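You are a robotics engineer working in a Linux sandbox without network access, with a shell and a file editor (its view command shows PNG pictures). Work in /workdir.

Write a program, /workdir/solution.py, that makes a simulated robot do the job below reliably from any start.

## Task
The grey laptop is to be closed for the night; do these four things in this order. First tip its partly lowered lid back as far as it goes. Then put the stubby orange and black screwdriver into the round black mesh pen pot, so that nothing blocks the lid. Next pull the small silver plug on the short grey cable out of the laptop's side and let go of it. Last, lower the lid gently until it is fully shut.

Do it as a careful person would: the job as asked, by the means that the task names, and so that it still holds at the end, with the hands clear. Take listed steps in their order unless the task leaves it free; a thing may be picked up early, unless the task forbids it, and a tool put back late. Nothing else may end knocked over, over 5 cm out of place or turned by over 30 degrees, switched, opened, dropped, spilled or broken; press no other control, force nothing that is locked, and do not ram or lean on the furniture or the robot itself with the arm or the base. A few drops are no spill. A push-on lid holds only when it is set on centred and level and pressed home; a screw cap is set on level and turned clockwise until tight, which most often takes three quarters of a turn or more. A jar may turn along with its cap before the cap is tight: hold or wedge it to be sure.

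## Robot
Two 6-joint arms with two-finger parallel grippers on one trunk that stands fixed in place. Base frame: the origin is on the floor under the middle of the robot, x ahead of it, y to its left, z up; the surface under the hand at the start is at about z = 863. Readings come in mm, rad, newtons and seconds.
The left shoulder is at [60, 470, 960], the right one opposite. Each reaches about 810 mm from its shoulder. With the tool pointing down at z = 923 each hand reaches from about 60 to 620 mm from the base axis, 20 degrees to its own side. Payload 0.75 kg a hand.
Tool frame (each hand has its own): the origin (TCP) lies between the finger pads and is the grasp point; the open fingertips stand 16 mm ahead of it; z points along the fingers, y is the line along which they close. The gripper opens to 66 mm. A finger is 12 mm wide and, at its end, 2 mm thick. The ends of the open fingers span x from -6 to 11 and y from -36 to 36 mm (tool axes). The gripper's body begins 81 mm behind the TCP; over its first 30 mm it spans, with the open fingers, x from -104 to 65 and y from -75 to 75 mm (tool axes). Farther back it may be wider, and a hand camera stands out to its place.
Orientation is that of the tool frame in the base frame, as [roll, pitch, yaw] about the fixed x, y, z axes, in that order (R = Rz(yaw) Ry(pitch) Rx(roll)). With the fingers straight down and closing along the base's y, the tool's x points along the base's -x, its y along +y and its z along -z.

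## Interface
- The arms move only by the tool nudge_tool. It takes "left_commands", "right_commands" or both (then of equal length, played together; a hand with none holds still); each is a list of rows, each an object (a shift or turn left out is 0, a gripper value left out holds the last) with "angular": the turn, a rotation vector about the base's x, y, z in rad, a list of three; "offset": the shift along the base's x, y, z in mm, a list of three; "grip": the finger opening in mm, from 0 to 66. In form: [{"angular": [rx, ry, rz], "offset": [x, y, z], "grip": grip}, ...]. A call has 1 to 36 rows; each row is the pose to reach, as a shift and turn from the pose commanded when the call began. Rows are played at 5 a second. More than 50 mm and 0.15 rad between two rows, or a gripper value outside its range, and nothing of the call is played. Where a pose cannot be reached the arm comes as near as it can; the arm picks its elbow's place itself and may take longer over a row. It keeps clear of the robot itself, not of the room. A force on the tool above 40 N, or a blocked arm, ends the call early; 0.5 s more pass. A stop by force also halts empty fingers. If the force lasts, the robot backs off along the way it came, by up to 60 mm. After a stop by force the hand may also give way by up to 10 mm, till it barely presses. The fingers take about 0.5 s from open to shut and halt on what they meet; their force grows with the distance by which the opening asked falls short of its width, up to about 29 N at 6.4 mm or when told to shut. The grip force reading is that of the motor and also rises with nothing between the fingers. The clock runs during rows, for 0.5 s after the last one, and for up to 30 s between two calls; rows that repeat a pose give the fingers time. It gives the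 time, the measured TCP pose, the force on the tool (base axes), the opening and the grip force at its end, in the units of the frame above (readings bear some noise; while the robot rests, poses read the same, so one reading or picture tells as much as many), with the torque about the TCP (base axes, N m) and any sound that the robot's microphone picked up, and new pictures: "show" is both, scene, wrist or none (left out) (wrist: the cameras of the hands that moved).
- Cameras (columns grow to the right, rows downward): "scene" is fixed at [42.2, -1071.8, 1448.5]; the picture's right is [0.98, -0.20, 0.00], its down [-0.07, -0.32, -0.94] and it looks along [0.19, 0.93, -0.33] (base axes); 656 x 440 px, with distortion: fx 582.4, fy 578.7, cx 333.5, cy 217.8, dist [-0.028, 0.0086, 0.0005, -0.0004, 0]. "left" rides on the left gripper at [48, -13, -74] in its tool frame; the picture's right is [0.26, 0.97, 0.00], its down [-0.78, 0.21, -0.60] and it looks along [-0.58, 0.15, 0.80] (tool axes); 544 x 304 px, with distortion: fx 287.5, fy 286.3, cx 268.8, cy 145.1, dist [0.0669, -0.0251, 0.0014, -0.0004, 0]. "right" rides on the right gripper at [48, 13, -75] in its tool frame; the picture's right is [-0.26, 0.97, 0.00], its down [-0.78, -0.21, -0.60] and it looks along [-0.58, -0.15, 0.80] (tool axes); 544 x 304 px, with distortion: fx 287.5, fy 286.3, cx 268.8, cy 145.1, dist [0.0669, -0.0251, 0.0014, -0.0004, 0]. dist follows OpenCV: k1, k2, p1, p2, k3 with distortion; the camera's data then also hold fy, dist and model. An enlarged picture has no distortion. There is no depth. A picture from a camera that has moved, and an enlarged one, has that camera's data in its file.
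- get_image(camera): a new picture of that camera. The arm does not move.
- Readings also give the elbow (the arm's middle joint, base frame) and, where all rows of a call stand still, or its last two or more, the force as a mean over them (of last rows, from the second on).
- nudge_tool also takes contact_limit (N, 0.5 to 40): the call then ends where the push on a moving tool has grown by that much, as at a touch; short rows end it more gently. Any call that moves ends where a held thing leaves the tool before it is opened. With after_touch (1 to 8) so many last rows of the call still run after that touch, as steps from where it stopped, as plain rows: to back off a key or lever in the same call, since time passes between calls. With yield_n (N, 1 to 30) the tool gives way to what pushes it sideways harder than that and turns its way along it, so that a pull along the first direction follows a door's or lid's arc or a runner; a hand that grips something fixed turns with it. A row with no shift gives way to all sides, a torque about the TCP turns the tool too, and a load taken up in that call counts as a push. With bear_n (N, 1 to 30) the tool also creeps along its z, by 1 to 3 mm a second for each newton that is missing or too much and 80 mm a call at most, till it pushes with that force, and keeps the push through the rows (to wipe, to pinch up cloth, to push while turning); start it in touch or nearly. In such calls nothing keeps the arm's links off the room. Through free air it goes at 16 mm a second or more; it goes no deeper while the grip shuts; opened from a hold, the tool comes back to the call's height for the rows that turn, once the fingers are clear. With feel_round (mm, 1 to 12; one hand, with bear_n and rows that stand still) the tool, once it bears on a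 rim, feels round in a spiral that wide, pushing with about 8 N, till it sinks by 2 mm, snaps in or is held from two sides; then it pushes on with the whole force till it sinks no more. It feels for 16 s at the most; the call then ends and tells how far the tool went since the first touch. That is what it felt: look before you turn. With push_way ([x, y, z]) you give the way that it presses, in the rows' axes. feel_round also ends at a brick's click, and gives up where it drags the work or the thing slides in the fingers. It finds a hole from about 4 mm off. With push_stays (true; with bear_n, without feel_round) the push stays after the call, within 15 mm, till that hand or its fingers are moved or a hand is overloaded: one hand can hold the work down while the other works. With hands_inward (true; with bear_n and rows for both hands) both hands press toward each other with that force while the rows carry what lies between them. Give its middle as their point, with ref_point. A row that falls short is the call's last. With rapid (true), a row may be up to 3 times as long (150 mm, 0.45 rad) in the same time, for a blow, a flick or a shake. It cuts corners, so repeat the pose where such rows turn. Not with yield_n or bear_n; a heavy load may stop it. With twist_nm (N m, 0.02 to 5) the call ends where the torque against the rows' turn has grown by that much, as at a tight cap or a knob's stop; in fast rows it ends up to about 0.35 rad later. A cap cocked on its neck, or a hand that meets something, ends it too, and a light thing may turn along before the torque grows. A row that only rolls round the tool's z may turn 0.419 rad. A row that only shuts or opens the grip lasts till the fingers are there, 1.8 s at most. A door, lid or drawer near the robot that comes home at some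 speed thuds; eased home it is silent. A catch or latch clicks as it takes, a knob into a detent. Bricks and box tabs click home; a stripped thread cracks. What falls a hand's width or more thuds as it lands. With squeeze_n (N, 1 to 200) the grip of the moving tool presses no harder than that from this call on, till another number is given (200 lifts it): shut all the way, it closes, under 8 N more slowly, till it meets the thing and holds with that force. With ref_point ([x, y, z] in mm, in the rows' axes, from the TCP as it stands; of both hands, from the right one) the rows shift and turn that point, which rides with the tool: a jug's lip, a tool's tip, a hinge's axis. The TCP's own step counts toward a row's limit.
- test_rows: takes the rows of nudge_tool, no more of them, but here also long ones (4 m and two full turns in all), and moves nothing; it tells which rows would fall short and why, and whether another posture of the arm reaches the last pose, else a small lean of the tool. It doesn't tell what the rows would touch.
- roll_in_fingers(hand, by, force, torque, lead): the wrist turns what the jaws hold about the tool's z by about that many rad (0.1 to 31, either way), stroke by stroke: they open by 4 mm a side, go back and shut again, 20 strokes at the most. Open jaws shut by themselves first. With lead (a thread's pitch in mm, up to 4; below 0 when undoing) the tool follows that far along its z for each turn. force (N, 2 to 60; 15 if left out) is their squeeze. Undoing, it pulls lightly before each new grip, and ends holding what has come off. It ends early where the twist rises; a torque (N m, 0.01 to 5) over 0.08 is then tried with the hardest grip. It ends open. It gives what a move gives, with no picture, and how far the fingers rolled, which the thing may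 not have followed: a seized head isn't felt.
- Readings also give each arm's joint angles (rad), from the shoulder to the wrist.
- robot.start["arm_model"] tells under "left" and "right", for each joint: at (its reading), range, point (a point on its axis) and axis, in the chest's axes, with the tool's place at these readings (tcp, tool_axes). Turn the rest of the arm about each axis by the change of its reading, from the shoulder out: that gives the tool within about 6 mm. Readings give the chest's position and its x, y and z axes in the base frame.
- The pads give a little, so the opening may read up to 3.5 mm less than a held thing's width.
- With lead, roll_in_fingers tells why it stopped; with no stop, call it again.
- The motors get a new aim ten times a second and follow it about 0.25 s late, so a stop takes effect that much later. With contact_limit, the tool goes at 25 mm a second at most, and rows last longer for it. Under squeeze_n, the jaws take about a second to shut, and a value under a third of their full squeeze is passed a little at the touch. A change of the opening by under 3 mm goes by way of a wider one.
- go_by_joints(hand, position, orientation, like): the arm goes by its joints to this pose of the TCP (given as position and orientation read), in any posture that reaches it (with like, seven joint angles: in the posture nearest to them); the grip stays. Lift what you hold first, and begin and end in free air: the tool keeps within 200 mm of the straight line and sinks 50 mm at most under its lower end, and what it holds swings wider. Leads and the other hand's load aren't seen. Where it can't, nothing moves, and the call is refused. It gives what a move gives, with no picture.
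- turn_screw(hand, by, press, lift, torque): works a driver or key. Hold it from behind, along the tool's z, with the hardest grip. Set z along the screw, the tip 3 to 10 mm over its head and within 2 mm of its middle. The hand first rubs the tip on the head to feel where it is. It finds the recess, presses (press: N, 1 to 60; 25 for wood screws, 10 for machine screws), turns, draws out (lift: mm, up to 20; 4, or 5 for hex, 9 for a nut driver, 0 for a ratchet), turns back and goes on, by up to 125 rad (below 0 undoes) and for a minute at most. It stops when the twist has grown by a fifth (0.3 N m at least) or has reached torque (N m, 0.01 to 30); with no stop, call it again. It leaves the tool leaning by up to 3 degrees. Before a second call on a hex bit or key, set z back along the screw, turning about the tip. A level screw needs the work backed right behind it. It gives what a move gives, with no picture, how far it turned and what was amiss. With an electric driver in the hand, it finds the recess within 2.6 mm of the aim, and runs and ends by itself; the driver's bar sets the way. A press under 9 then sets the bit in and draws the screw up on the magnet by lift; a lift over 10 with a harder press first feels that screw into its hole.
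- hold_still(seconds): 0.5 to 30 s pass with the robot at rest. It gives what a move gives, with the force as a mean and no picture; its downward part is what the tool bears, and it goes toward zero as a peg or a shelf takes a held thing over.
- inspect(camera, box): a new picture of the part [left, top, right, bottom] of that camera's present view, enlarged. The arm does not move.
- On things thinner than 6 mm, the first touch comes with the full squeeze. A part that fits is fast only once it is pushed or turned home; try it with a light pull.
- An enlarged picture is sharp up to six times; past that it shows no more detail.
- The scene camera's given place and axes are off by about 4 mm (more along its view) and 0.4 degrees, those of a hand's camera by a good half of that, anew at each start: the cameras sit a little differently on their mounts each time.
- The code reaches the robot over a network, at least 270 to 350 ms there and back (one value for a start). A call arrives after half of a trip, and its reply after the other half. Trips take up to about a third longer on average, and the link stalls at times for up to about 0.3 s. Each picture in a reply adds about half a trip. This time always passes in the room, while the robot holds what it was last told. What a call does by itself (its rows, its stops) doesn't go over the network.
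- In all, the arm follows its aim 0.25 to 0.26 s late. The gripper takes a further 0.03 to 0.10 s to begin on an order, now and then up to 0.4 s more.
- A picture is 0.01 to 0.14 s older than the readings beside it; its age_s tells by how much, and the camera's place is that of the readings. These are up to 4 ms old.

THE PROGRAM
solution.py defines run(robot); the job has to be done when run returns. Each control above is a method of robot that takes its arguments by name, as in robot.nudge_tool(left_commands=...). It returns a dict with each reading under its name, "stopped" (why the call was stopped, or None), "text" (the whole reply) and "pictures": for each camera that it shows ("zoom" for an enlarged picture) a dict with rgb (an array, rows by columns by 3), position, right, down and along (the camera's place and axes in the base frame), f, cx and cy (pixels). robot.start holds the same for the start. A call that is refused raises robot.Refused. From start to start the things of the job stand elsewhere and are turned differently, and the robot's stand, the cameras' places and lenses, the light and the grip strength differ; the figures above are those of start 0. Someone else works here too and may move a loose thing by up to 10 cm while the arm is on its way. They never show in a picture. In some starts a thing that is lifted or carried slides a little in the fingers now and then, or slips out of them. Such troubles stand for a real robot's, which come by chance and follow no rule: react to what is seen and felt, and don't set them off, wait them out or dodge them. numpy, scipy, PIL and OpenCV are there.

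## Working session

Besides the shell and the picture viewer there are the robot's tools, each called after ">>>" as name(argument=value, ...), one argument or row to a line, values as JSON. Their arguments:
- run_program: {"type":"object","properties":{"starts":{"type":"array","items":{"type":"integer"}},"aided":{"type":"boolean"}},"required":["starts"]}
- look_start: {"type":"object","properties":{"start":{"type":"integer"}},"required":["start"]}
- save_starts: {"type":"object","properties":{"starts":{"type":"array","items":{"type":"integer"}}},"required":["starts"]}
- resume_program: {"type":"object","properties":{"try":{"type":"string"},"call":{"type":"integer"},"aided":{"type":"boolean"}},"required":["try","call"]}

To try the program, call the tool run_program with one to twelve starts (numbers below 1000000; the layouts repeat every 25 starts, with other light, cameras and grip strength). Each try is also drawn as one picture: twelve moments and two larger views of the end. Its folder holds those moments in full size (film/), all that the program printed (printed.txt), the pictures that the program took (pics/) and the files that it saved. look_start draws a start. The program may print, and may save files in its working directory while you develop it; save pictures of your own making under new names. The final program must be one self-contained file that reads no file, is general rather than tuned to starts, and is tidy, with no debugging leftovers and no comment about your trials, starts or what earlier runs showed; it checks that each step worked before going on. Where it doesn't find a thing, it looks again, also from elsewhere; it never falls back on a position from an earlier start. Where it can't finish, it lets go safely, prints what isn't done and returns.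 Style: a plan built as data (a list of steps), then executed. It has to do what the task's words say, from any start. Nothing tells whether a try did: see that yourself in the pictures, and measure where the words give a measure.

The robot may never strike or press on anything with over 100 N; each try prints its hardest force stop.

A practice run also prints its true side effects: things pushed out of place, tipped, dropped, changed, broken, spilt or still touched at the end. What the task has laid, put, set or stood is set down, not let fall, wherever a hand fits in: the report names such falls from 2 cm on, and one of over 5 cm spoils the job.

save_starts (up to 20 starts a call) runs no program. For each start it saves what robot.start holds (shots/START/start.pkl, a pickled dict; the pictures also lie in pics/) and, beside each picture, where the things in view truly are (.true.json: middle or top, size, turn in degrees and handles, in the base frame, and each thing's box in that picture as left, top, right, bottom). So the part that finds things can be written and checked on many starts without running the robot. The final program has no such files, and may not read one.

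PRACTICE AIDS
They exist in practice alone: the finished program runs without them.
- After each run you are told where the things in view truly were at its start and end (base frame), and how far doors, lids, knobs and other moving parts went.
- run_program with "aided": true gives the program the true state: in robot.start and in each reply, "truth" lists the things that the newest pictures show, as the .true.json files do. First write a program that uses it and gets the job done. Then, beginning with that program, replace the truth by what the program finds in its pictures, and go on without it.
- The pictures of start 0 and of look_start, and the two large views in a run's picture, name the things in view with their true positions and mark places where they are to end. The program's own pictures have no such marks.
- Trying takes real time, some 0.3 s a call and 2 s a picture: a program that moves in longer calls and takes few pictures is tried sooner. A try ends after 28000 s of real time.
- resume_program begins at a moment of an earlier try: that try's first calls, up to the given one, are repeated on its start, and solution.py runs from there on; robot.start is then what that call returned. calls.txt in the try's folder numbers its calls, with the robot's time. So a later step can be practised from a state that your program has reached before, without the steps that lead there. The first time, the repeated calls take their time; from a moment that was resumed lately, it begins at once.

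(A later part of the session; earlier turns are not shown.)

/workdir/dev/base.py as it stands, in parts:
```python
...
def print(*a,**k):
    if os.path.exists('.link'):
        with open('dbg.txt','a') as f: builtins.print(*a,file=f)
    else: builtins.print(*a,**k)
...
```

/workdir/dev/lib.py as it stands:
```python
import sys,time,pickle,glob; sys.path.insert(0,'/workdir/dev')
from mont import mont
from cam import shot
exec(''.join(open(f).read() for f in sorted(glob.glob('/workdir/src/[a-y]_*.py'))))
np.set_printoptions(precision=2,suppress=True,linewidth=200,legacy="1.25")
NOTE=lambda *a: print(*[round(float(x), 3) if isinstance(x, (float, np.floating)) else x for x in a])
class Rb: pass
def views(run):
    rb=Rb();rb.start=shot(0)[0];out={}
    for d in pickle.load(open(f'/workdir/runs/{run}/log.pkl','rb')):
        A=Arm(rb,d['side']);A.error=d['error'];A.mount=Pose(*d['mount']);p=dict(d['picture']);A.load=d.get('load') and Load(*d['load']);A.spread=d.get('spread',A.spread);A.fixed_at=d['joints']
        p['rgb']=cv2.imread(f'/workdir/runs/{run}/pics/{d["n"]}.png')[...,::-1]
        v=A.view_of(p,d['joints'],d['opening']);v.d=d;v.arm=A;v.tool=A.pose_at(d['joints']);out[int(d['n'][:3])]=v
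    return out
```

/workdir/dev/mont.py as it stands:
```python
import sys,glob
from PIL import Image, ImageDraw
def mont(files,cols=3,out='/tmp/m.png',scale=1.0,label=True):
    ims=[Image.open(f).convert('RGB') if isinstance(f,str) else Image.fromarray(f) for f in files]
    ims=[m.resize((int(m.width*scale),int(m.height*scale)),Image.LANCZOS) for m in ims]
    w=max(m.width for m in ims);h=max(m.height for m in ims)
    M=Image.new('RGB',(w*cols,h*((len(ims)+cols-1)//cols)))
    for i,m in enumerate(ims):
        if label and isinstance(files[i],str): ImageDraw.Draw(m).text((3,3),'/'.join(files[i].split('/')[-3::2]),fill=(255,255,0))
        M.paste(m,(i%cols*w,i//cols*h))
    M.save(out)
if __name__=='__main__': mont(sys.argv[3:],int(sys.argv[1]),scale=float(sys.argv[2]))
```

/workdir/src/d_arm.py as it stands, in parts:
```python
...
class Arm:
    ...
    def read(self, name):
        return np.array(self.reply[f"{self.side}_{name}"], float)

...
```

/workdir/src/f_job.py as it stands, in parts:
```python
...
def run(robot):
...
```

>>> run_program(
  starts=[16,21,106,107,108,109,110,111,112,113],
)

```text
start 16: the program ran to its end; ended at 276 s after 124 calls; force stops 0; side effects: none; picture: runs/015_start16/film.png
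truly, at the start (base frame, mm): laptop lid middle [475.0, 53.0, 975.0], turned to 70.0 degrees (shut 0.0, open 130.0); stubby screwdriver middle [379.0, 8.0, 892.0], turned -83.0 degrees; pen pot top [325.0, -173.0, 867.0], turned -90.0 degrees; silver adapter plug middle [530.0, -103.0, 870.0], turned 23.0 degrees; pen pot middle [325.0, -173.0, 912.0], turned -90.0 degrees; brown header bridge wire middle [320.0, -237.0, 899.0]; rear white controller jumper wire middle [372.0, -292.0, 933.0]; orange hook clip jumper wire middle [322.0, -266.0, 899.0]; grey ground jumper wire middle [387.0, -286.0, 931.0]; front white controller jumper wire middle [371.0, -296.0, 925.0]; red supply jumper wire middle [376.0, -300.0, 926.0]; front blue controller jumper wire middle [382.0, -301.0, 927.0]; brown header bridge's front pin middle [310.0, -268.0, 888.0], turned -63.0 degrees; red hook clip middle [301.0, -231.0, 874.0], turned -97.0 degrees; orange signal jumper wire middle [388.0, -294.0, 922.0]; green controller jumper wire middle [394.0, -283.0, 919.0]
truly, at the end (base frame, mm): laptop lid middle [410.0, 25.0, 880.0], turned to -0.0 degrees (shut 0.0, open 130.0); stubby screwdriver middle [329.0, -168.0, 906.0], turned 53.0 degrees; pen pot top [325.0, -173.0, 867.0], turned -90.0 degrees; silver adapter plug middle [543.0, -127.0, 867.0], turned 22.0 degrees; orange link wire middle [355.0, -342.0, 924.0]; purple link wire middle [343.0, -336.0, 922.0]; yellow sensor jumper wire middle [433.0, -370.0, 954.0]; tall yellow link wire middle [372.0, -329.0, 924.0]; rear white controller jumper wire middle [372.0, -292.0, 933.0]; orange sensor jumper wire middle [442.0, -373.0, 947.0]; red supply jumper wire middle [376.0, -300.0, 926.0]; front white controller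 jumper wire middle [371.0, -296.0, 925.0]; front blue controller jumper wire middle [382.0, -301.0, 927.0]; long blue link wire middle [401.0, -335.0, 924.0]; teal controller jumper wire middle [373.0, -306.0, 920.0]; teal link wire middle [391.0, -381.0, 909.0]
truly, parts that move: laptop lid turns from 0 (shut) to 130 (open) degrees: 70 at the start, -0 to 130 on the way, -0 at the end; space key slides from 0 (shut) to 1 (open) mm: -0 at the start, -0 to -0 on the way, -0 at the end; menu key slides from 0 (shut) to 1 (open) mm: -0 at the start, -0 to -0 on the way, -0 at the end; v key slides from 0 (shut) to 1 (open) mm: -0 at the start, -0 to -0 on the way, -0 at the end; b key slides from 0 (shut) to 1 (open) mm: -0 at the start, -0 to -0 on the way, -0 at the end; c key slides from 0 (shut) to 1 (open) mm: -0 at the start, -0 to -0 on the way, -0 at the end; n key slides from 0 (shut) to 1 (open) mm: -0 at the start, -0 to -0 on the way, -0 at the end; right alt key slides from 0 (shut) to 1 (open) mm: -0 at the start, -0 to -0 on the way, -0 at the end

start 21: the program ran to its end; ended at 271 s after 123 calls; force stops 0; side effects: none; picture: runs/015_start21/film.png
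truly, at the start (base frame, mm): laptop lid middle [475.0, 3.0, 975.0], turned to 70.0 degrees (shut 0.0, open 130.0); stubby screwdriver middle [411.0, -121.0, 892.0], turned -141.0 degrees; pen pot top [325.0, -223.0, 867.0], turned -90.0 degrees; silver adapter plug middle [530.0, -153.0, 870.0], turned 23.0 degrees; pen pot middle [325.0, -223.0, 912.0], turned -90.0 degrees; rear white controller jumper wire middle [372.0, -342.0, 933.0]; grey ground jumper wire middle [387.0, -336.0, 931.0]; brown header bridge wire middle [320.0, -287.0, 899.0]; front white controller jumper wire middle [371.0, -346.0, 925.0]; red supply jumper wire middle [376.0, -350.0, 926.0]; front blue controller jumper wire middle [382.0, -351.0, 927.0]; orange hook clip jumper wire middle [322.0, -316.0, 899.0]; orange signal jumper wire middle [388.0, -344.0, 922.0]; green controller jumper wire middle [395.0, -333.0, 919.0]; violet controller jumper wire middle [403.0, -324.0, 916.0]; teal controller jumper wire middle [373.0, -356.0, 920.0]
truly, at the end (base frame, mm): laptop lid middle [410.0, -25.0, 880.0], turned to -0.0 degrees (shut 0.0, open 130.0); stubby screwdriver middle [329.0, -219.0, 906.0], turned 53.0 degrees; silver adapter plug middle [543.0, -178.0, 867.0], turned 21.0 degrees; purple link wire middle [343.0, -386.0, 922.0]; orange link wire middle [356.0, -392.0, 924.0]; rear white controller jumper wire middle [372.0, -342.0, 933.0]; tall yellow link wire middle [372.0, -379.0, 924.0]; yellow sensor jumper wire middle [433.0, -420.0, 954.0]; red supply jumper wire middle [376.0, -350.0, 926.0]; front white controller jumper wire middle [371.0, -346.0, 925.0]; front blue controller jumper wire middle [382.0, -351.0, 927.0]; grey ground jumper wire middle [387.0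, -336.0, 931.0]; teal controller jumper wire middle [373.0, -356.0, 920.0]; long blue link wire middle [401.0, -385.0, 924.0]; lilac link wire middle [378.0, -361.0, 916.0]; orange signal jumper wire middle [388.0, -344.0, 922.0]
truly, parts that move: laptop lid turns from 0 (shut) to 130 (open) degrees: 70 at the start, -0 to 130 on the way, -0 at the end; menu key slides from 0 (shut) to 1 (open) mm: -0 at the start, -0 to -0 on the way, -0 at the end; left alt key slides from 0 (shut) to 1 (open) mm: -0 at the start, -0 to -0 on the way, -0 at the end; x key slides from 0 (shut) to 1 (open) mm: -0 at the start, -0 to -0 on the way, -0 at the end; c key slides from 0 (shut) to 1 (open) mm: -0 at the start, -0 to -0 on the way, -0 at the end; space key slides from 0 (shut) to 1 (open) mm: -0 at the start, -0 to -0 on the way, -0 at the end; left ctrl key slides from 0 (shut) to 1 (open) mm: -0 at the start, -0 to -0 on the way, -0 at the end; z key slides from 0 (shut) to 1 (open) mm: -0 at the start, -0 to -0 on the way, -0 at the end

start 106: the program ran to its end; ended at 222 s after 95 calls; force stops 0; side effects: none; picture: runs/015_start106/film.png
truly, at the start (base frame, mm): laptop lid middle [425.0, 53.0, 975.0], turned to 70.0 degrees (shut 0.0, open 130.0); stubby screwdriver middle [270.0, 56.0, 892.0], turned 96.0 degrees; pen pot top [275.0, -173.0, 867.0], turned -90.0 degrees; silver adapter plug middle [480.0, -103.0, 870.0], turned 23.0 degrees; pen pot middle [275.0, -173.0, 912.0], turned -90.0 degrees; rear white controller jumper wire middle [322.0, -292.0, 933.0]; grey ground jumper wire middle [337.0, -286.0, 931.0]; brown header bridge wire middle [270.0, -237.0, 899.0]; front white controller jumper wire middle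 [321.0, -296.0, 925.0]; red supply jumper wire middle [326.0, -300.0, 926.0]; front blue controller jumper wire middle [332.0, -301.0, 927.0]; green controller jumper wire middle [345.0, -283.0, 919.0]; orange hook clip jumper wire middle [272.0, -266.0, 899.0]; orange signal jumper wire middle [338.0, -294.0, 922.0]; violet controller jumper wire middle [353.0, -274.0, 916.0]; brown controller jumper wire middle [350.0, -285.0, 917.0]
truly, at the end (base frame, mm): laptop lid middle [360.0, 25.0, 880.0], turned to -0.0 degrees (shut 0.0, open 130.0); stubby screwdriver middle [275.0, -167.0, 906.0], turned 79.0 degrees; pen pot top [275.0, -173.0, 867.0], turned -90.0 degrees; silver adapter plug middle [491.0, -128.0, 867.0], turned 23.0 degrees; yellow sensor jumper wire middle [383.0, -370.0, 954.0]; orange link wire middle [306.0, -342.0, 924.0]; orange sensor jumper wire middle [392.0, -373.0, 947.0]; purple link wire middle [293.0, -336.0, 922.0]; ring mint middle [443.0, -454.0, 990.0], turned -90.0 degrees; tall yellow link wire middle [322.0, -329.0, 924.0]; violet sensor jumper wire middle [401.0, -365.0, 944.0]; rear white controller jumper wire middle [322.0, -292.0, 933.0]; long blue link wire middle [351.0, -335.0, 924.0]; grey sensor jumper wire middle [409.0, -368.0, 943.0]; red supply jumper wire middle [326.0, -300.0, 926.0]; front blue controller jumper wire middle [332.0, -301.0, 927.0]
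truly, parts that move: laptop lid turns from 0 (shut) to 130 (open) degrees: 70 at the start, -0 to 130 on the way, -0 at the end; space key slides from 0 (shut) to 1 (open) mm: -0 at the start, -0 to -0 on the way, -0 at the end; menu key slides from 0 (shut) to 1 (open) mm: -0 at the start, -0 to -0 on the way, -0 at the end; v key slides from 0 (shut) to 1 (open) mm: -0 at the start, -0 to -0 on the way, -0 at the end; c key slides from 0 (shut) to 1 (open) mm: -0 at the start, -0 to -0 on the way, -0 at the end; b key slides from 0 (shut) to 1 (open) mm: -0 at the start, -0 to -0 on the way, -0 at the end; left alt key slides from 0 (shut) to 1 (open) mm: -0 at the start, -0 to -0 on the way, -0 at the end; x key slides from 0 (shut) to 1 (open) mm: -0 at the start, -0 to -0 on the way, -0 at the end

start 107: the program ran to its end; ended at 275 s after 123 calls; force stops 0; side effects: none; picture: runs/015_start107/film.png
truly, at the start (base frame, mm): laptop lid middle [425.0, 53.0, 975.0], turned to 70.0 degrees (shut 0.0, open 130.0); stubby screwdriver middle [302.0, 38.0, 892.0], turned 157.0 degrees; pen pot top [275.0, -173.0, 867.0], turned -90.0 degrees; silver adapter plug middle [480.0, -103.0, 870.0], turned 23.0 degrees; ring mint middle [443.0, -454.0, 990.0], turned -90.0 degrees; cardboard shuttle plate middle [465.0, -485.0, 990.0], turned to -0.0 degrees (shut -60.0, open 110.0); cardboard mint feeder middle [478.0, -506.0, 985.0], turned -90.0 degrees; yellow sensor jumper wire middle [383.0, -370.0, 954.0]; orange sensor jumper wire middle [392.0, -373.0, 947.0]; violet sensor jumper wire middle [401.0, -365.0, 944.0]; grey sensor jumper wire middle [409.0, -368.0, 943.0]; teal link wire middle [341.0, -381.0, 909.0]; orange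 link wire middle [306.0, -342.0, 924.0]; purple link wire middle [293.0, -336.0, 922.0]; tall yellow link wire middle [322.0, -329.0, 924.0]; long blue link wire middle [351.0, -335.0, 924.0]
truly, at the end (base frame, mm): laptop lid middle [360.0, 25.0, 880.0], turned to -0.0 degrees (shut 0.0, open 130.0); stubby screwdriver middle [277.0, -167.0, 906.0], turned 64.0 degrees; pen pot top [275.0, -173.0, 867.0], turned -90.0 degrees; silver adapter plug middle [493.0, -126.0, 867.0], turned 21.0 degrees; yellow sensor jumper wire middle [383.0, -370.0, 954.0]; ring mint middle [443.0, -454.0, 990.0], turned -90.0 degrees; orange sensor jumper wire middle [392.0, -373.0, 947.0]; orange link wire middle [306.0, -342.0, 924.0]; purple link wire middle [293.0, -336.0, 922.0]; tall yellow link wire middle [322.0, -329.0, 924.0]; violet sensor jumper wire middle [401.0, -365.0, 944.0]; grey sensor jumper wire middle [409.0, -368.0, 943.0]; long blue link wire middle [351.0, -335.0, 924.0]; rear white controller jumper wire middle [322.0, -292.0, 933.0]; teal link wire middle [341.0, -381.0, 909.0]; front blue controller jumper wire middle [332.0, -301.0, 927.0]
truly, parts that move: laptop lid turns from 0 (shut) to 130 (open) degrees: 70 at the start, -0 to 130 on the way, -0 at the end; cardboard shuttle plate turns from -60 (shut) to 110 (open) degrees: -0 at the start, -0 to -0 on the way, -0 at the end; space key slides from 0 (shut) to 1 (open) mm: -0 at the start, -0 to -0 on the way, -0 at the end; menu key slides from 0 (shut) to 1 (open) mm: -0 at the start, -0 to -0 on the way, -0 at the end; left alt key slides from 0 (shut) to 1 (open) mm: -0 at the start, -0 to -0 on the way, -0 at the end; x key slides from 0 (shut) to 1 (open) mm: -0 at the start, -0 to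 -0 on the way, -0 at the end; n key slides from 0 (shut) to 1 (open) mm: -0 at the start, -0 to -0 on the way, -0 at the end; z key slides from 0 (shut) to 1 (open) mm: -0 at the start, -0 to -0 on the way, -0 at the end

start 108: the program ran to its end; ended at 226 s after 102 calls; force stops 0; side effects: none; picture: runs/015_start108/film.png
truly, at the start (base frame, mm): laptop lid middle [425.0, 3.0, 975.0], turned to 70.0 degrees (shut 0.0, open 130.0); stubby screwdriver middle [383.0, -37.0, 893.0], turned 29.0 degrees; pen pot top [275.0, -223.0, 867.0], turned -90.0 degrees; silver adapter plug middle [480.0, -153.0, 870.0], turned 23.0 degrees; pen pot middle [275.0, -223.0, 912.0], turned -90.0 degrees; brown header bridge wire middle [270.0, -287.0, 899.0]; right alt key middle [370.0, -75.0, 876.0], slid to -0.0 (shut 0.0, open 1.0); right ctrl key middle [379.0, -94.0, 876.0], slid to -0.0 (shut 0.0, open 1.0); left arrow key middle [386.0, -112.0, 876.0], slid to -0.0 (shut 0.0, open 1.0); rear white controller jumper wire middle [322.0, -342.0, 933.0]; up arrow key middle [393.0, -129.0, 876.0], slid to -0.0 (shut 0.0, open 1.0); grey ground jumper wire middle [337.0, -336.0, 931.0]; space key middle [347.0, -20.0, 876.0], slid to 0.0 (shut 0.0, open 1.0); comma key middle [385.0, -66.0, 876.0], slid to -0.0 (shut 0.0, open 1.0); period key middle [393.0, -83.0, 876.0], slid to -0.0 (shut 0.0, open 1.0); slash key middle [400.0, -101.0, 876.0], slid to -0.0 (shut 0.0, open 1.0)
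truly, at the end (base frame, mm): laptop lid middle [360.0, -25.0, 880.0], turned to -0.0 degrees (shut 0.0, open 130.0); stubby screwdriver middle [281.0, -221.0, 906.0], turned 33.0 degrees; pen pot top [275.0, -223.0, 867.0], turned -90.0 degrees; silver adapter plug middle [494.0, -178.0, 867.0], turned 21.0 degrees; yellow sensor jumper wire middle [383.0, -420.0, 954.0]; orange link wire middle [306.0, -392.0, 924.0]; purple link wire middle [293.0, -386.0, 922.0]; rear white controller jumper wire middle [322.0, -342.0, 933.0]; tall yellow link wire middle [322.0, -379.0, 924.0]; orange sensor jumper wire middle [392.0, -423.0, 947.0]; red supply jumper wire middle [326.0, -350.0, 926.0]; front blue controller jumper wire middle [332.0, -351.0, 927.0]; front white controller jumper wire middle [321.0, -346.0, 925.0]; grey ground jumper wire middle [337.0, -336.0, 931.0]; long blue link wire middle [351.0, -385.0, 924.0]; teal controller jumper wire middle [323.0, -356.0, 920.0]
truly, parts that move: laptop lid turns from 0 (shut) to 130 (open) degrees: 70 at the start, -0 to 130 on the way, -0 at the end; right alt key slides from 0 (shut) to 1 (open) mm: -0 at the start, -0 to -0 on the way, -0 at the end; right ctrl key slides from 0 (shut) to 1 (open) mm: -0 at the start, -0 to -0 on the way, -0 at the end; left arrow key slides from 0 (shut) to 1 (open) mm: -0 at the start, -0 to -0 on the way, -0 at the end; up arrow key slides from 0 (shut) to 1 (open) mm: -0 at the start, -0 to -0 on the way, -0 at the end; space key slides from 0 (shut) to 1 (open) mm: 0 at the start, 0 to 0 on the way, -0 at the end; comma key slides from 0 (shut) to 1 (open) mm: -0 at the start, -0 to -0 on the way, -0 at the end; period key slides from 0 (shut) to 1 (open) mm: -0 at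 the start, -0 to -0 on the way, -0 at the end

start 109: the program ran to its end; ended at 218 s after 100 calls; force stops 0; side effects: none; picture: runs/015_start109/film.png
truly, at the start (base frame, mm): laptop lid middle [425.0, 53.0, 975.0], turned to 70.0 degrees (shut 0.0, open 130.0); stubby screwdriver middle [303.0, 75.0, 892.0], turned 140.0 degrees; pen pot top [275.0, -173.0, 867.0], turned -90.0 degrees; silver adapter plug middle [480.0, -103.0, 870.0], turned 23.0 degrees; ring mint middle [443.0, -454.0, 990.0], turned -90.0 degrees; cardboard shuttle plate middle [465.0, -485.0, 990.0], turned to -0.0 degrees (shut -60.0, open 110.0); yellow sensor jumper wire middle [383.0, -370.0, 954.0]; cardboard mint feeder middle [478.0, -506.0, 985.0], turned -90.0 degrees; orange sensor jumper wire middle [392.0, -373.0, 947.0]; violet sensor jumper wire middle [401.0, -365.0, 944.0]; grey sensor jumper wire middle [409.0, -368.0, 943.0]; orange link wire middle [306.0, -342.0, 924.0]; teal link wire middle [341.0, -381.0, 909.0]; purple link wire middle [293.0, -336.0, 922.0]; tall yellow link wire middle [322.0, -329.0, 924.0]; long blue link wire middle [351.0, -335.0, 924.0]
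truly, at the end (base frame, mm): laptop lid middle [360.0, 25.0, 880.0], turned to -0.0 degrees (shut 0.0, open 130.0); stubby screwdriver middle [275.0, -167.0, 906.0], turned 71.0 degrees; pen pot top [275.0, -173.0, 867.0], turned -90.0 degrees; silver adapter plug middle [493.0, -128.0, 867.0], turned 22.0 degrees; yellow sensor jumper wire middle [383.0, -370.0, 954.0]; orange link wire middle [306.0, -342.0, 924.0]; orange sensor jumper wire middle [392.0, -373.0, 947.0]; ring mint middle [443.0, -454.0, 990.0], turned -90.0 degrees; purple link wire middle [293.0, -336.0, 922.0]; tall yellow link wire middle [322.0, -329.0, 924.0]; violet sensor jumper wire middle [401.0, -365.0, 944.0]; rear white controller jumper wire middle [322.0, -292.0, 933.0]; long blue link wire middle [351.0, -335.0, 924.0]; grey sensor jumper wire middle [409.0, -368.0, 943.0]; red supply jumper wire middle [326.0, -300.0, 926.0]; front blue controller jumper wire middle [332.0, -301.0, 927.0]
truly, parts that move: laptop lid turns from 0 (shut) to 130 (open) degrees: 70 at the start, -0 to 130 on the way, -0 at the end; cardboard shuttle plate turns from -60 (shut) to 110 (open) degrees: -0 at the start, -0 to -0 on the way, -0 at the end; space key slides from 0 (shut) to 1 (open) mm: -0 at the start, -0 to 0.1 on the way, -0 at the end; menu key slides from 0 (shut) to 1 (open) mm: -0 at the start, -0 to -0 on the way, -0 at the end; b key slides from 0 (shut) to 1 (open) mm: -0 at the start, -0 to -0 on the way, -0 at the end; v key slides from 0 (shut) to 1 (open) mm: -0 at the start, -0 to -0 on the way, -0 at the end; n key slides from 0 (shut) to 1 (open) mm: -0 at the start, -0 to -0 on the way, -0 at the end; c key slides from 0 (shut) to 1 (open) mm: -0 at the start, -0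 to -0 on the way, -0 at the end

start 110: the program ran to its end; ended at 254 s after 123 calls; force stops 0; side effects: none; picture: runs/015_start110/film.png
truly, at the start (base frame, mm): laptop lid middle [425.0, 103.0, 975.0], turned to 70.0 degrees (shut 0.0, open 130.0); stubby screwdriver middle [308.0, 31.0, 892.0], turned 26.0 degrees; pen pot top [275.0, -123.0, 867.0], turned -90.0 degrees; silver adapter plug middle [480.0, -53.0, 870.0], turned 23.0 degrees; ring mint middle [443.0, -404.0, 990.0], turned -90.0 degrees; cardboard shuttle plate middle [465.0, -435.0, 990.0], turned to -0.0 degrees (shut -60.0, open 110.0); cardboard mint feeder middle [478.0, -456.0, 985.0], turned -90.0 degrees; yellow sensor jumper wire middle [383.0, -320.0, 954.0]; orange sensor jumper wire middle [392.0, -323.0, 947.0]; brown servo wire middle [369.0, -506.0, 896.0]; red servo wire middle [369.0, -509.0, 896.0]; yellow servo wire middle [370.0, -512.0, 895.0]; violet sensor jumper wire middle [401.0, -315.0, 944.0]; grey sensor jumper wire middle [409.0, -318.0, 943.0]; teal link wire middle [341.0, -331.0, 909.0]; teal servo jumper wire middle [337.0, -401.0, 882.0]
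truly, at the end (base frame, mm): laptop lid middle [360.0, 75.0, 880.0], turned to -0.0 degrees (shut 0.0, open 130.0); stubby screwdriver middle [280.0, -119.0, 906.0], turned 24.0 degrees; pen pot top [275.0, -123.0, 867.0], turned -90.0 degrees; silver adapter plug middle [491.0, -77.0, 867.0], turned 22.0 degrees; ring mint middle [443.0, -404.0, 990.0], turned -90.0 degrees; yellow sensor jumper wire middle [383.0, -320.0, 954.0]; cardboard shuttle plate middle [465.0, -435.0, 990.0], turned to -0.0 degrees (shut -60.0, open 110.0); orange sensor jumper wire middle [392.0, -323.0, 947.0]; cardboard mint feeder middle [478.0, -456.0, 985.0], turned -90.0 degrees; orange link wire middle [306.0, -292.0, 924.0]; violet sensor jumper wire middle [401.0, -315.0, 944.0]; purple link wire middle [293.0, -286.0, 922.0]; teal link wire middle [341.0, -331.0, 909.0]; grey sensor jumper wire middle [409.0, -318.0, 943.0]; tall yellow link wire middle [322.0, -279.0, 924.0]; long blue link wire middle [351.0, -285.0, 924.0]
truly, parts that move: laptop lid turns from 0 (shut) to 130 (open) degrees: 70 at the start, -0 to 130 on the way, -0 at the end; cardboard shuttle plate turns from -60 (shut) to 110 (open) degrees: -0 at the start, -0 to -0 on the way, -0 at the end; space key slides from 0 (shut) to 1 (open) mm: -0 at the start, -0 to -0 on the way, -0 at the end; b key slides from 0 (shut) to 1 (open) mm: -0 at the start, -0 to -0 on the way, -0 at the end; v key slides from 0 (shut) to 1 (open) mm: -0 at the start, -0 to -0 on the way, -0 at the end; n key slides from 0 (shut) to 1 (open) mm: -0 at the start, -0 to -0 on the way, -0 at the end; menu key slides from 0 (shut) to 1 (open) mm: -0 at the start, -0 to -0 on the way, -0 at the end; right alt key slides from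 0 (shut) to 1 (open) mm: -0 at the start, -0 to -0 on the way, -0 at the end

start 111: the program ran to its end; ended at 271 s after 120 calls; force stops 0; side effects: none; picture: runs/015_start111/film.png
truly, at the start (base frame, mm): laptop lid middle [475.0, 3.0, 975.0], turned to 70.0 degrees (shut 0.0, open 130.0); stubby screwdriver middle [380.0, -15.0, 892.0], turned -167.0 degrees; pen pot top [325.0, -223.0, 867.0], turned -90.0 degrees; silver adapter plug middle [530.0, -153.0, 870.0], turned 23.0 degrees; pen pot middle [325.0, -223.0, 912.0], turned -90.0 degrees; brown header bridge wire middle [320.0, -287.0, 899.0]; orange hook clip jumper wire middle [322.0, -316.0, 899.0]; rear white controller jumper wire middle [372.0, -342.0, 933.0]; grey ground jumper wire middle [387.0, -336.0, 931.0]; red hook clip middle [301.0, -281.0, 874.0], turned -97.0 degrees; red supply jumper's controller pin middle [335.0, -306.0, 888.0], turned -63.0 degrees; teal controller jumper's controller pin middle [340.0, -303.0, 888.0], turned -63.0 degrees; rear white controller jumper's controller pin middle [326.0, -310.0, 888.0], turned -63.0 degrees; front white controller jumper's controller pin middle [321.0, -312.0, 888.0], turned -63.0 degrees; grey ground jumper's controller pin middle [346.0, -300.0, 888.0], turned -63.0 degrees; brown header bridge's rear pin middle [315.0, -316.0, 888.0], turned -63.0 degrees
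truly, at the end (base frame, mm): laptop lid middle [411.0, -25.0, 880.0], turned to -0.0 degrees (shut 0.0, open 130.0); stubby screwdriver middle [326.0, -217.0, 906.0], turned 85.0 degrees; pen pot top [325.0, -223.0, 867.0], turned -90.0 degrees; silver adapter plug middle [543.0, -178.0, 867.0], turned 22.0 degrees; purple link wire middle [343.0, -386.0, 922.0]; orange link wire middle [355.0, -392.0, 924.0]; rear white controller jumper wire middle [372.0, -342.0, 933.0]; tall yellow link wire middle [372.0, -379.0, 924.0]; yellow sensor jumper wire middle [433.0, -420.0, 954.0]; red supply jumper wire middle [376.0, -350.0, 926.0]; front white controller jumper wire middle [371.0, -346.0, 925.0]; front blue controller jumper wire middle [382.0, -351.0, 927.0]; grey ground jumper wire middle [387.0, -336.0, 931.0]; teal controller jumper wire middle [373.0, -356.0, 920.0]; long blue link wire middle [401.0, -385.0, 924.0]; lilac link wire middle [378.0, -361.0, 916.0]
truly, parts that move: laptop lid turns from 0 (shut) to 130 (open) degrees: 70 at the start, -0 to 130 on the way, -0 at the end; menu key slides from 0 (shut) to 1 (open) mm: -0 at the start, -0 to -0 on the way, -0 at the end; left alt key slides from 0 (shut) to 1 (open) mm: -0 at the start, -0 to -0 on the way, -0 at the end; space key slides from 0 (shut) to 1 (open) mm: 0.1 at the start, -0 to 0.1 on the way, -0 at the end; x key slides from 0 (shut) to 1 (open) mm: -0 at the start, -0 to -0 on the way, -0 at the end; left ctrl key slides from 0 (shut) to 1 (open) mm: -0 at the start, -0 to -0 on the way, -0 at the end; z key slides from 0 (shut) to 1 (open) mm: -0 at the start, -0 to -0 on the way, -0 at the end; fn key slides from 0 (shut) to 1 (open) mm: -0 at the start, -0 to -0 on the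 way, -0 at the end

start 112: the program ran to its end; ended at 268 s after 120 calls; force stops 0; side effects: none; picture: runs/015_start112/film.png
truly, at the start (base frame, mm): laptop lid middle [475.0, 3.0, 975.0], turned to 70.0 degrees (shut 0.0, open 130.0); stubby screwdriver middle [445.0, -24.0, 893.0], turned -164.0 degrees; pen pot top [325.0, -223.0, 867.0], turned -90.0 degrees; silver adapter plug middle [530.0, -153.0, 870.0], turned 23.0 degrees; pen pot middle [325.0, -223.0, 912.0], turned -90.0 degrees; brown header bridge wire middle [320.0, -287.0, 899.0]; orange hook clip jumper wire middle [322.0, -316.0, 899.0]; rear white controller jumper wire middle [372.0, -342.0, 933.0]; grey ground jumper wire middle [387.0, -336.0, 931.0]; red hook clip middle [301.0, -281.0, 874.0], turned -97.0 degrees; red supply jumper's controller pin middle [335.0, -306.0, 888.0], turned -63.0 degrees; right alt key middle [420.0, -75.0, 876.0], slid to -0.0 (shut 0.0, open 1.0); right ctrl key middle [429.0, -94.0, 876.0], slid to -0.0 (shut 0.0, open 1.0); front white controller jumper wire middle [371.0, -346.0, 925.0]; space key middle [397.0, -20.0, 876.0], slid to -0.0 (shut 0.0, open 1.0); left arrow key middle [436.0, -112.0, 876.0], slid to -0.0 (shut 0.0, open 1.0)
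truly, at the end (base frame, mm): laptop lid middle [410.0, -25.0, 880.0], turned to -0.0 degrees (shut 0.0, open 130.0); stubby screwdriver middle [324.0, -217.0, 906.0], turned 88.0 degrees; pen pot top [325.0, -223.0, 867.0], turned -90.0 degrees; silver adapter plug middle [544.0, -180.0, 867.0], turned 21.0 degrees; purple link wire middle [343.0, -386.0, 922.0]; orange link wire middle [355.0, -392.0, 924.0]; rear white controller jumper wire middle [372.0, -342.0, 933.0]; tall yellow link wire middle [372.0, -379.0, 924.0]; yellow sensor jumper wire middle [433.0, -420.0, 954.0]; red supply jumper wire middle [376.0, -350.0, 926.0]; front white controller jumper wire middle [371.0, -346.0, 925.0]; front blue controller jumper wire middle [382.0, -351.0, 927.0]; grey ground jumper wire middle [387.0, -336.0, 931.0]; teal controller jumper wire middle [373.0, -356.0, 920.0]; long blue link wire middle [401.0, -385.0, 924.0]; lilac link wire middle [378.0, -361.0, 916.0]
truly, parts that move: laptop lid turns from 0 (shut) to 130 (open) degrees: 70 at the start, -0 to 130 on the way, -0 at the end; right alt key slides from 0 (shut) to 1 (open) mm: -0 at the start, -0 to -0 on the way, -0 at the end; right ctrl key slides from 0 (shut) to 1 (open) mm: -0 at the start, -0 to -0 on the way, -0 at the end; space key slides from 0 (shut) to 1 (open) mm: -0 at the start, -0 to -0 on the way, -0 at the end; left arrow key slides from 0 (shut) to 1 (open) mm: -0 at the start, -0 to -0 on the way, -0 at the end; menu key slides from 0 (shut) to 1 (open) mm: -0 at the start, -0 to -0 on the way, -0 at the end; left alt key slides from 0 (shut) to 1 (open) mm: -0 at the start, -0 to -0 on the way, -0 at the end; c key slides from 0 (shut) to 1 (open) mm: -0 at the start, -0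 to -0 on the way, -0 at the end

start 113: the program ran to its end; ended at 101 s after 53 calls; force stops 0; side effects: none; picture: runs/015_start113/film.png
truly, at the start (base frame, mm): laptop lid middle [425.0, 53.0, 975.0], turned to 70.0 degrees (shut 0.0, open 130.0); stubby screwdriver middle [377.0, -37.0, 893.0], turned 161.0 degrees; pen pot top [275.0, -173.0, 867.0], turned -90.0 degrees; ring mint middle [443.0, -454.0, 990.0], turned -90.0 degrees; cardboard shuttle plate middle [465.0, -485.0, 990.0], turned to -0.0 degrees (shut -60.0, open 110.0); yellow sensor jumper wire middle [383.0, -370.0, 954.0]; cardboard mint feeder middle [478.0, -506.0, 985.0], turned -90.0 degrees; orange sensor jumper wire middle [392.0, -373.0, 947.0]; violet sensor jumper wire middle [401.0, -365.0, 944.0]; grey sensor jumper wire middle [409.0, -368.0, 943.0]; orange link wire middle [306.0, -342.0, 924.0]; teal link wire middle [341.0, -381.0, 909.0]; purple link wire middle [293.0, -336.0, 922.0]; tall yellow link wire middle [322.0, -329.0, 924.0]; long blue link wire middle [351.0, -335.0, 924.0]; teal servo jumper wire middle [337.0, -451.0, 882.0]
truly, at the end (base frame, mm): laptop lid middle [373.0, 31.0, 928.0], turned to 28.0 degrees (shut 0.0, open 130.0); stubby screwdriver middle [377.0, -37.0, 893.0], turned 161.0 degrees; pen pot top [275.0, -173.0, 867.0], turned -90.0 degrees; yellow sensor jumper wire middle [383.0, -370.0, 954.0]; orange link wire middle [306.0, -342.0, 924.0]; orange sensor jumper wire middle [392.0, -373.0, 947.0]; ring mint middle [443.0, -454.0, 990.0], turned -90.0 degrees; purple link wire middle [293.0, -336.0, 922.0]; tall yellow link wire middle [322.0, -329.0, 924.0]; violet sensor jumper wire middle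 [401.0, -365.0, 944.0]; rear white controller jumper wire middle [322.0, -292.0, 933.0]; long blue link wire middle [351.0, -335.0, 924.0]; grey sensor jumper wire middle [409.0, -368.0, 943.0]; red supply jumper wire middle [326.0, -300.0, 926.0]; front blue controller jumper wire middle [332.0, -301.0, 927.0]; teal link wire middle [341.0, -381.0, 909.0]
truly, parts that move: laptop lid turns from 0 (shut) to 130 (open) degrees: 70 at the start, 28 to 70 on the way, 28 at the end; cardboard shuttle plate turns from -60 (shut) to 110 (open) degrees: -0 at the start, -0 to -0 on the way, -0 at the end; space key slides from 0 (shut) to 1 (open) mm: -0 at the start, -0 to -0 on the way, -0 at the end; b key slides from 0 (shut) to 1 (open) mm: -0 at the start, -0 to -0 on the way, -0 at the end; v key slides from 0 (shut) to 1 (open) mm: -0 at the start, -0 to -0 on the way, -0 at the end; n key slides from 0 (shut) to 1 (open) mm: -0 at the start, -0 to -0 on the way, -0 at the end; c key slides from 0 (shut) to 1 (open) mm: -0 at the start, -0 to -0 on the way, -0 at the end; m key slides from 0 (shut) to 1 (open) mm: -0 at the start, -0 to -0 on the way, -0 at the end
Stopped: the laptop's screen is not to be seen. Not done: tip the lid back, put the screwdriver into the pen pot, pull the plug, shut the lid.
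```

```bash
cd /workdir && cat > dev/brief.py <<'EOF'
import sys,subprocess,re
t=subprocess.run(['python3','/workdir/dev/dig.py']+sys.argv[1:],capture_output=True,text=True).stdout
for blk in re.split(r'\n(?=\d)',t):
    print(blk.split()[0][4:],*[x[:70] for x in re.findall(r'\b[A-Z]{3,4}[1-9]\b|\*\*.*?\*\*|ARR\d+|JUMP\d+:\d+|!!.*|GRASP \S+|sd-None|plug-None|home\S+|pulled\S+',blk)][:30])
EOF
python3 dev/brief.py 015
```

```text
start106 GRASP r38 pulled[-0.6,-27.6,-0.7,10.1] home[-187.0,18.5]
start107 GRASP l0>y85,59° GRASP r38 pulled[1.1,-28.9,1.4,9.9] home[-187.0,17.4]
start108 GRASP r38 pulled[1.1,-30.9,0.5,9.9] home[-185.5,18.7]
start109 GRASP r38 pulled[0.3,-28.8,-0.7,9.9] home[-188.4,17.6]
start110 GRASP r0>y-40,-40° GRASP r38 pulled[-0.3,-28.4,-2.1,9.9] home[-188.3,17.5]
start111 GRASP r-12>y50,99° GRASP r38 pulled[1.2,-30.3,-0.8,9.9] home[-187.6,17.9]
start112 GRASP r-24>y50,119° **#50 ['heard: click, click, click, click']** GRASP r38 pulled[0.0,-30.5,-1.6,9.9] home[-187.1,18.8]
start113 JUMP21:25 JUMP21:25 JUMP21:25 !!<run_path>.Trouble: the left camera does not find the keyboard  TIP1 !!<run_path>.Trouble: the laptop's screen is not to be seen real[146.4
start16 GRASP l0>y85,59° GRASP r38 pulled[0.9,-28.9,0.0,10.1] home[-188.2,18.9]
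start21 GRASP r0f>y85,59° GRASP r38 pulled[0.6,-30.4,1.6,9.9] home[-186.6,18.4]
```

```bash
cd /workdir && head -14 runs/015_start113/dbg.txt | cut -c1-170; ls runs/015_start113/pics/*.png | head -9 | xargs -n1 basename | tr '\n' ' '; python3 dev/mont.py 3 0.62 $(ls runs/015_start113/pics/*scene.png | head -1) $(ls runs/015_start113/pics/*left.png | sed -n 2,3p)
```

```text
STEP tip the lid back 0
  pic 001_scene
laptop None
   #2 4.6 r 16 [ 276.  -402.2  305.8] w 66.0 F [10.3, 1.4, 8.9] 
   #3 8.7 l 16 [275.  402.4 304.5] w 66.0 F [10.6, -5.2, 11.6] 
  pic 005_scene
laptop None
   #5 12.3 r 11 [ 199.  -250.5  300.9] w 66.0 F [4.7, 7.6, 10.8] 
laptop (array([505.73,  69.35, 863.  ]), 19.662095720587104, 75.20103002115636)
   #7 16.3 r 9 [-374.  -368.4  304.3] w 66.0 F [-9.1, -1.4, -12.6] 
  arrival 5.158
   #8 20.1 l 15 [-185.8   19.7  145. ] w 66.0 F [-7.5, 20.9, -4.9] 
  arrival 4.702
   #10 23.4 l 6 [-165.3   56.6  113.6] w 66.0 F [7.8, -18.5, 1.9] 
000_left.png 000_right.png 000_scene.png 001_scene.png 005_scene.png 007_right.png 011_left.png 014_left.png 016_left.png 
```

View /tmp/m.png

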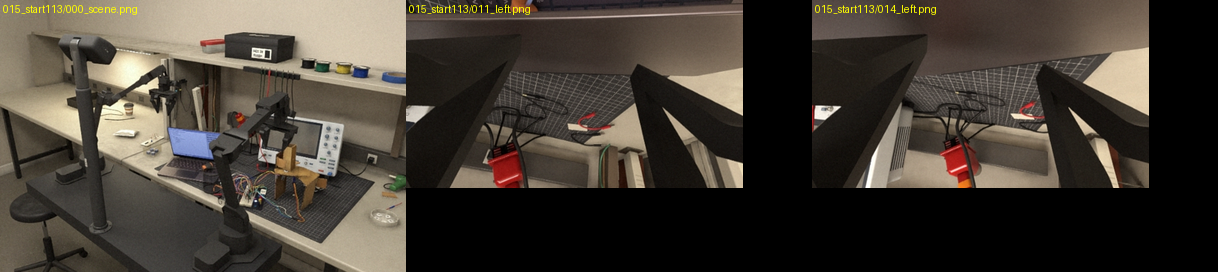

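>>> save_starts(
  starts=[200,201,202,203,204,205,206,207,208,209,210,211,212,213,214,215,216,217,218,219],
)

```text
shots/200: start.pkl, pics/000_scene.true.json, pics/000_right.true.json, pics/000_left.true.json
shots/201: start.pkl, pics/000_scene.true.json, pics/000_right.true.json, pics/000_left.true.json
shots/202: start.pkl, pics/000_scene.true.json, pics/000_right.true.json, pics/000_left.true.json
shots/203: start.pkl, pics/000_scene.true.json, pics/000_right.true.json, pics/000_left.true.json
shots/204: start.pkl, pics/000_scene.true.json, pics/000_right.true.json, pics/000_left.true.json
shots/205: start.pkl, pics/000_scene.true.json, pics/000_right.true.json, pics/000_left.true.json
shots/206: start.pkl, pics/000_scene.true.json, pics/000_right.true.json, pics/000_left.true.json
shots/207: start.pkl, pics/000_scene.true.json, pics/000_right.true.json, pics/000_left.true.json
shots/208: start.pkl, pics/000_scene.true.json, pics/000_right.true.json, pics/000_left.true.json
shots/209: start.pkl, pics/000_scene.true.json, pics/000_right.true.json, pics/000_left.true.json
shots/210: start.pkl, pics/000_scene.true.json, pics/000_right.true.json, pics/000_left.true.json
shots/211: start.pkl, pics/000_scene.true.json, pics/000_right.true.json, pics/000_left.true.json
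shots/212: start.pkl, pics/000_scene.true.json, pics/000_right.true.json, pics/000_left.true.json
shots/213: start.pkl, pics/000_scene.true.json, pics/000_right.true.json, pics/000_left.true.json
shots/214: start.pkl, pics/000_scene.true.json, pics/000_right.true.json, pics/000_left.true.json
shots/215: start.pkl, pics/000_scene.true.json, pics/000_right.true.json, pics/000_left.true.json
shots/216: start.pkl, pics/000_scene.true.json, pics/000_right.true.json, pics/000_left.true.json
shots/217: start.pkl, pics/000_scene.true.json, pics/000_right.true.json, pics/000_left.true.json
shots/218: start.pkl, pics/000_scene.true.json, pics/000_right.true.json, pics/000_left.true.json
shots/219: start.pkl, pics/000_scene.true.json, pics/000_right.true.json, pics/000_left.true.json
```

```bash
cd /workdir && cat > /tmp/t.py <<'EOF'
exec(open('/workdir/dev/lib.py').read())
import json
ims=[]
for n in ('001_scene','005_scene','007_right'):
    f=f'/workdir/runs/015_start113/pics/{n}';p=json.load(open(f+'.json'));p['rgb']=cv2.imread(f+'.png')[...,::-1].copy()
    if n[2]=='1': print({k:v for k,v in p.items() if k!='rgb'})
    ims.append(cv2.resize(p['rgb'][190:290,250:390],None,fx=3,fy=3,interpolation=cv2.INTER_CUBIC) if 'scene' in n else cv2.resize(p['rgb'],None,fx=.77,fy=.77))
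mont(ims,3)
EOF
python3 /tmp/t.py; cat dev/cam.py | head -30
```

```text
{'position': [-834.9, -1109.6, 1714.5], 'right': [0.6567, -0.7542, 0.0], 'down': [-0.2761, -0.2404, -0.9306], 'along': [0.7018, 0.6111, -0.366], 'f': 582.4, 'cx': 333.5, 'cy': 217.8, 'fy': 578.7, 'dist': [-0.028, 0.0086, 0.0005, -0.0004, 0], 'model': 'radial', 'age_s': 0.025}
import numpy as np,cv2,pickle,json
def KD(p): return np.array([[p['f'],0,p['cx']],[0,p.get('fy',p['f']),p['cy']],[0,0,1.]]),np.array(p.get('dist',np.zeros(5)),float)
def RC(p):
    U,_,V=np.linalg.svd(np.column_stack([p['right'],p['down'],p['along']])); return U@V,np.array(p['position'],float)
def rays(p,px):
    K,D=KD(p); n=cv2.undistortPoints(np.array(px,float).reshape(-1,1,2),K,D).reshape(-1,2); return np.c_[n,np.ones(len(n))]
def proj(p,X,pose=None):
    R,C=pose or RC(p); K,D=KD(p); x=(np.array(X,float).reshape(-1,3)-C)@R
    return cv2.projectPoints(x,np.zeros(3),np.zeros(3),K,D)[0].reshape(-1,2)
def shot(s):
    d=pickle.load(open(f'/workdir/shots/{s}/start.pkl','rb')); T={}
    for c in ['scene','left','right']:
        for t in json.load(open(f'/workdir/shots/{s}/pics/000_{c}.true.json'))['things']:
            if 'centre' in t: T[t['name']]=t
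    return d,T
```

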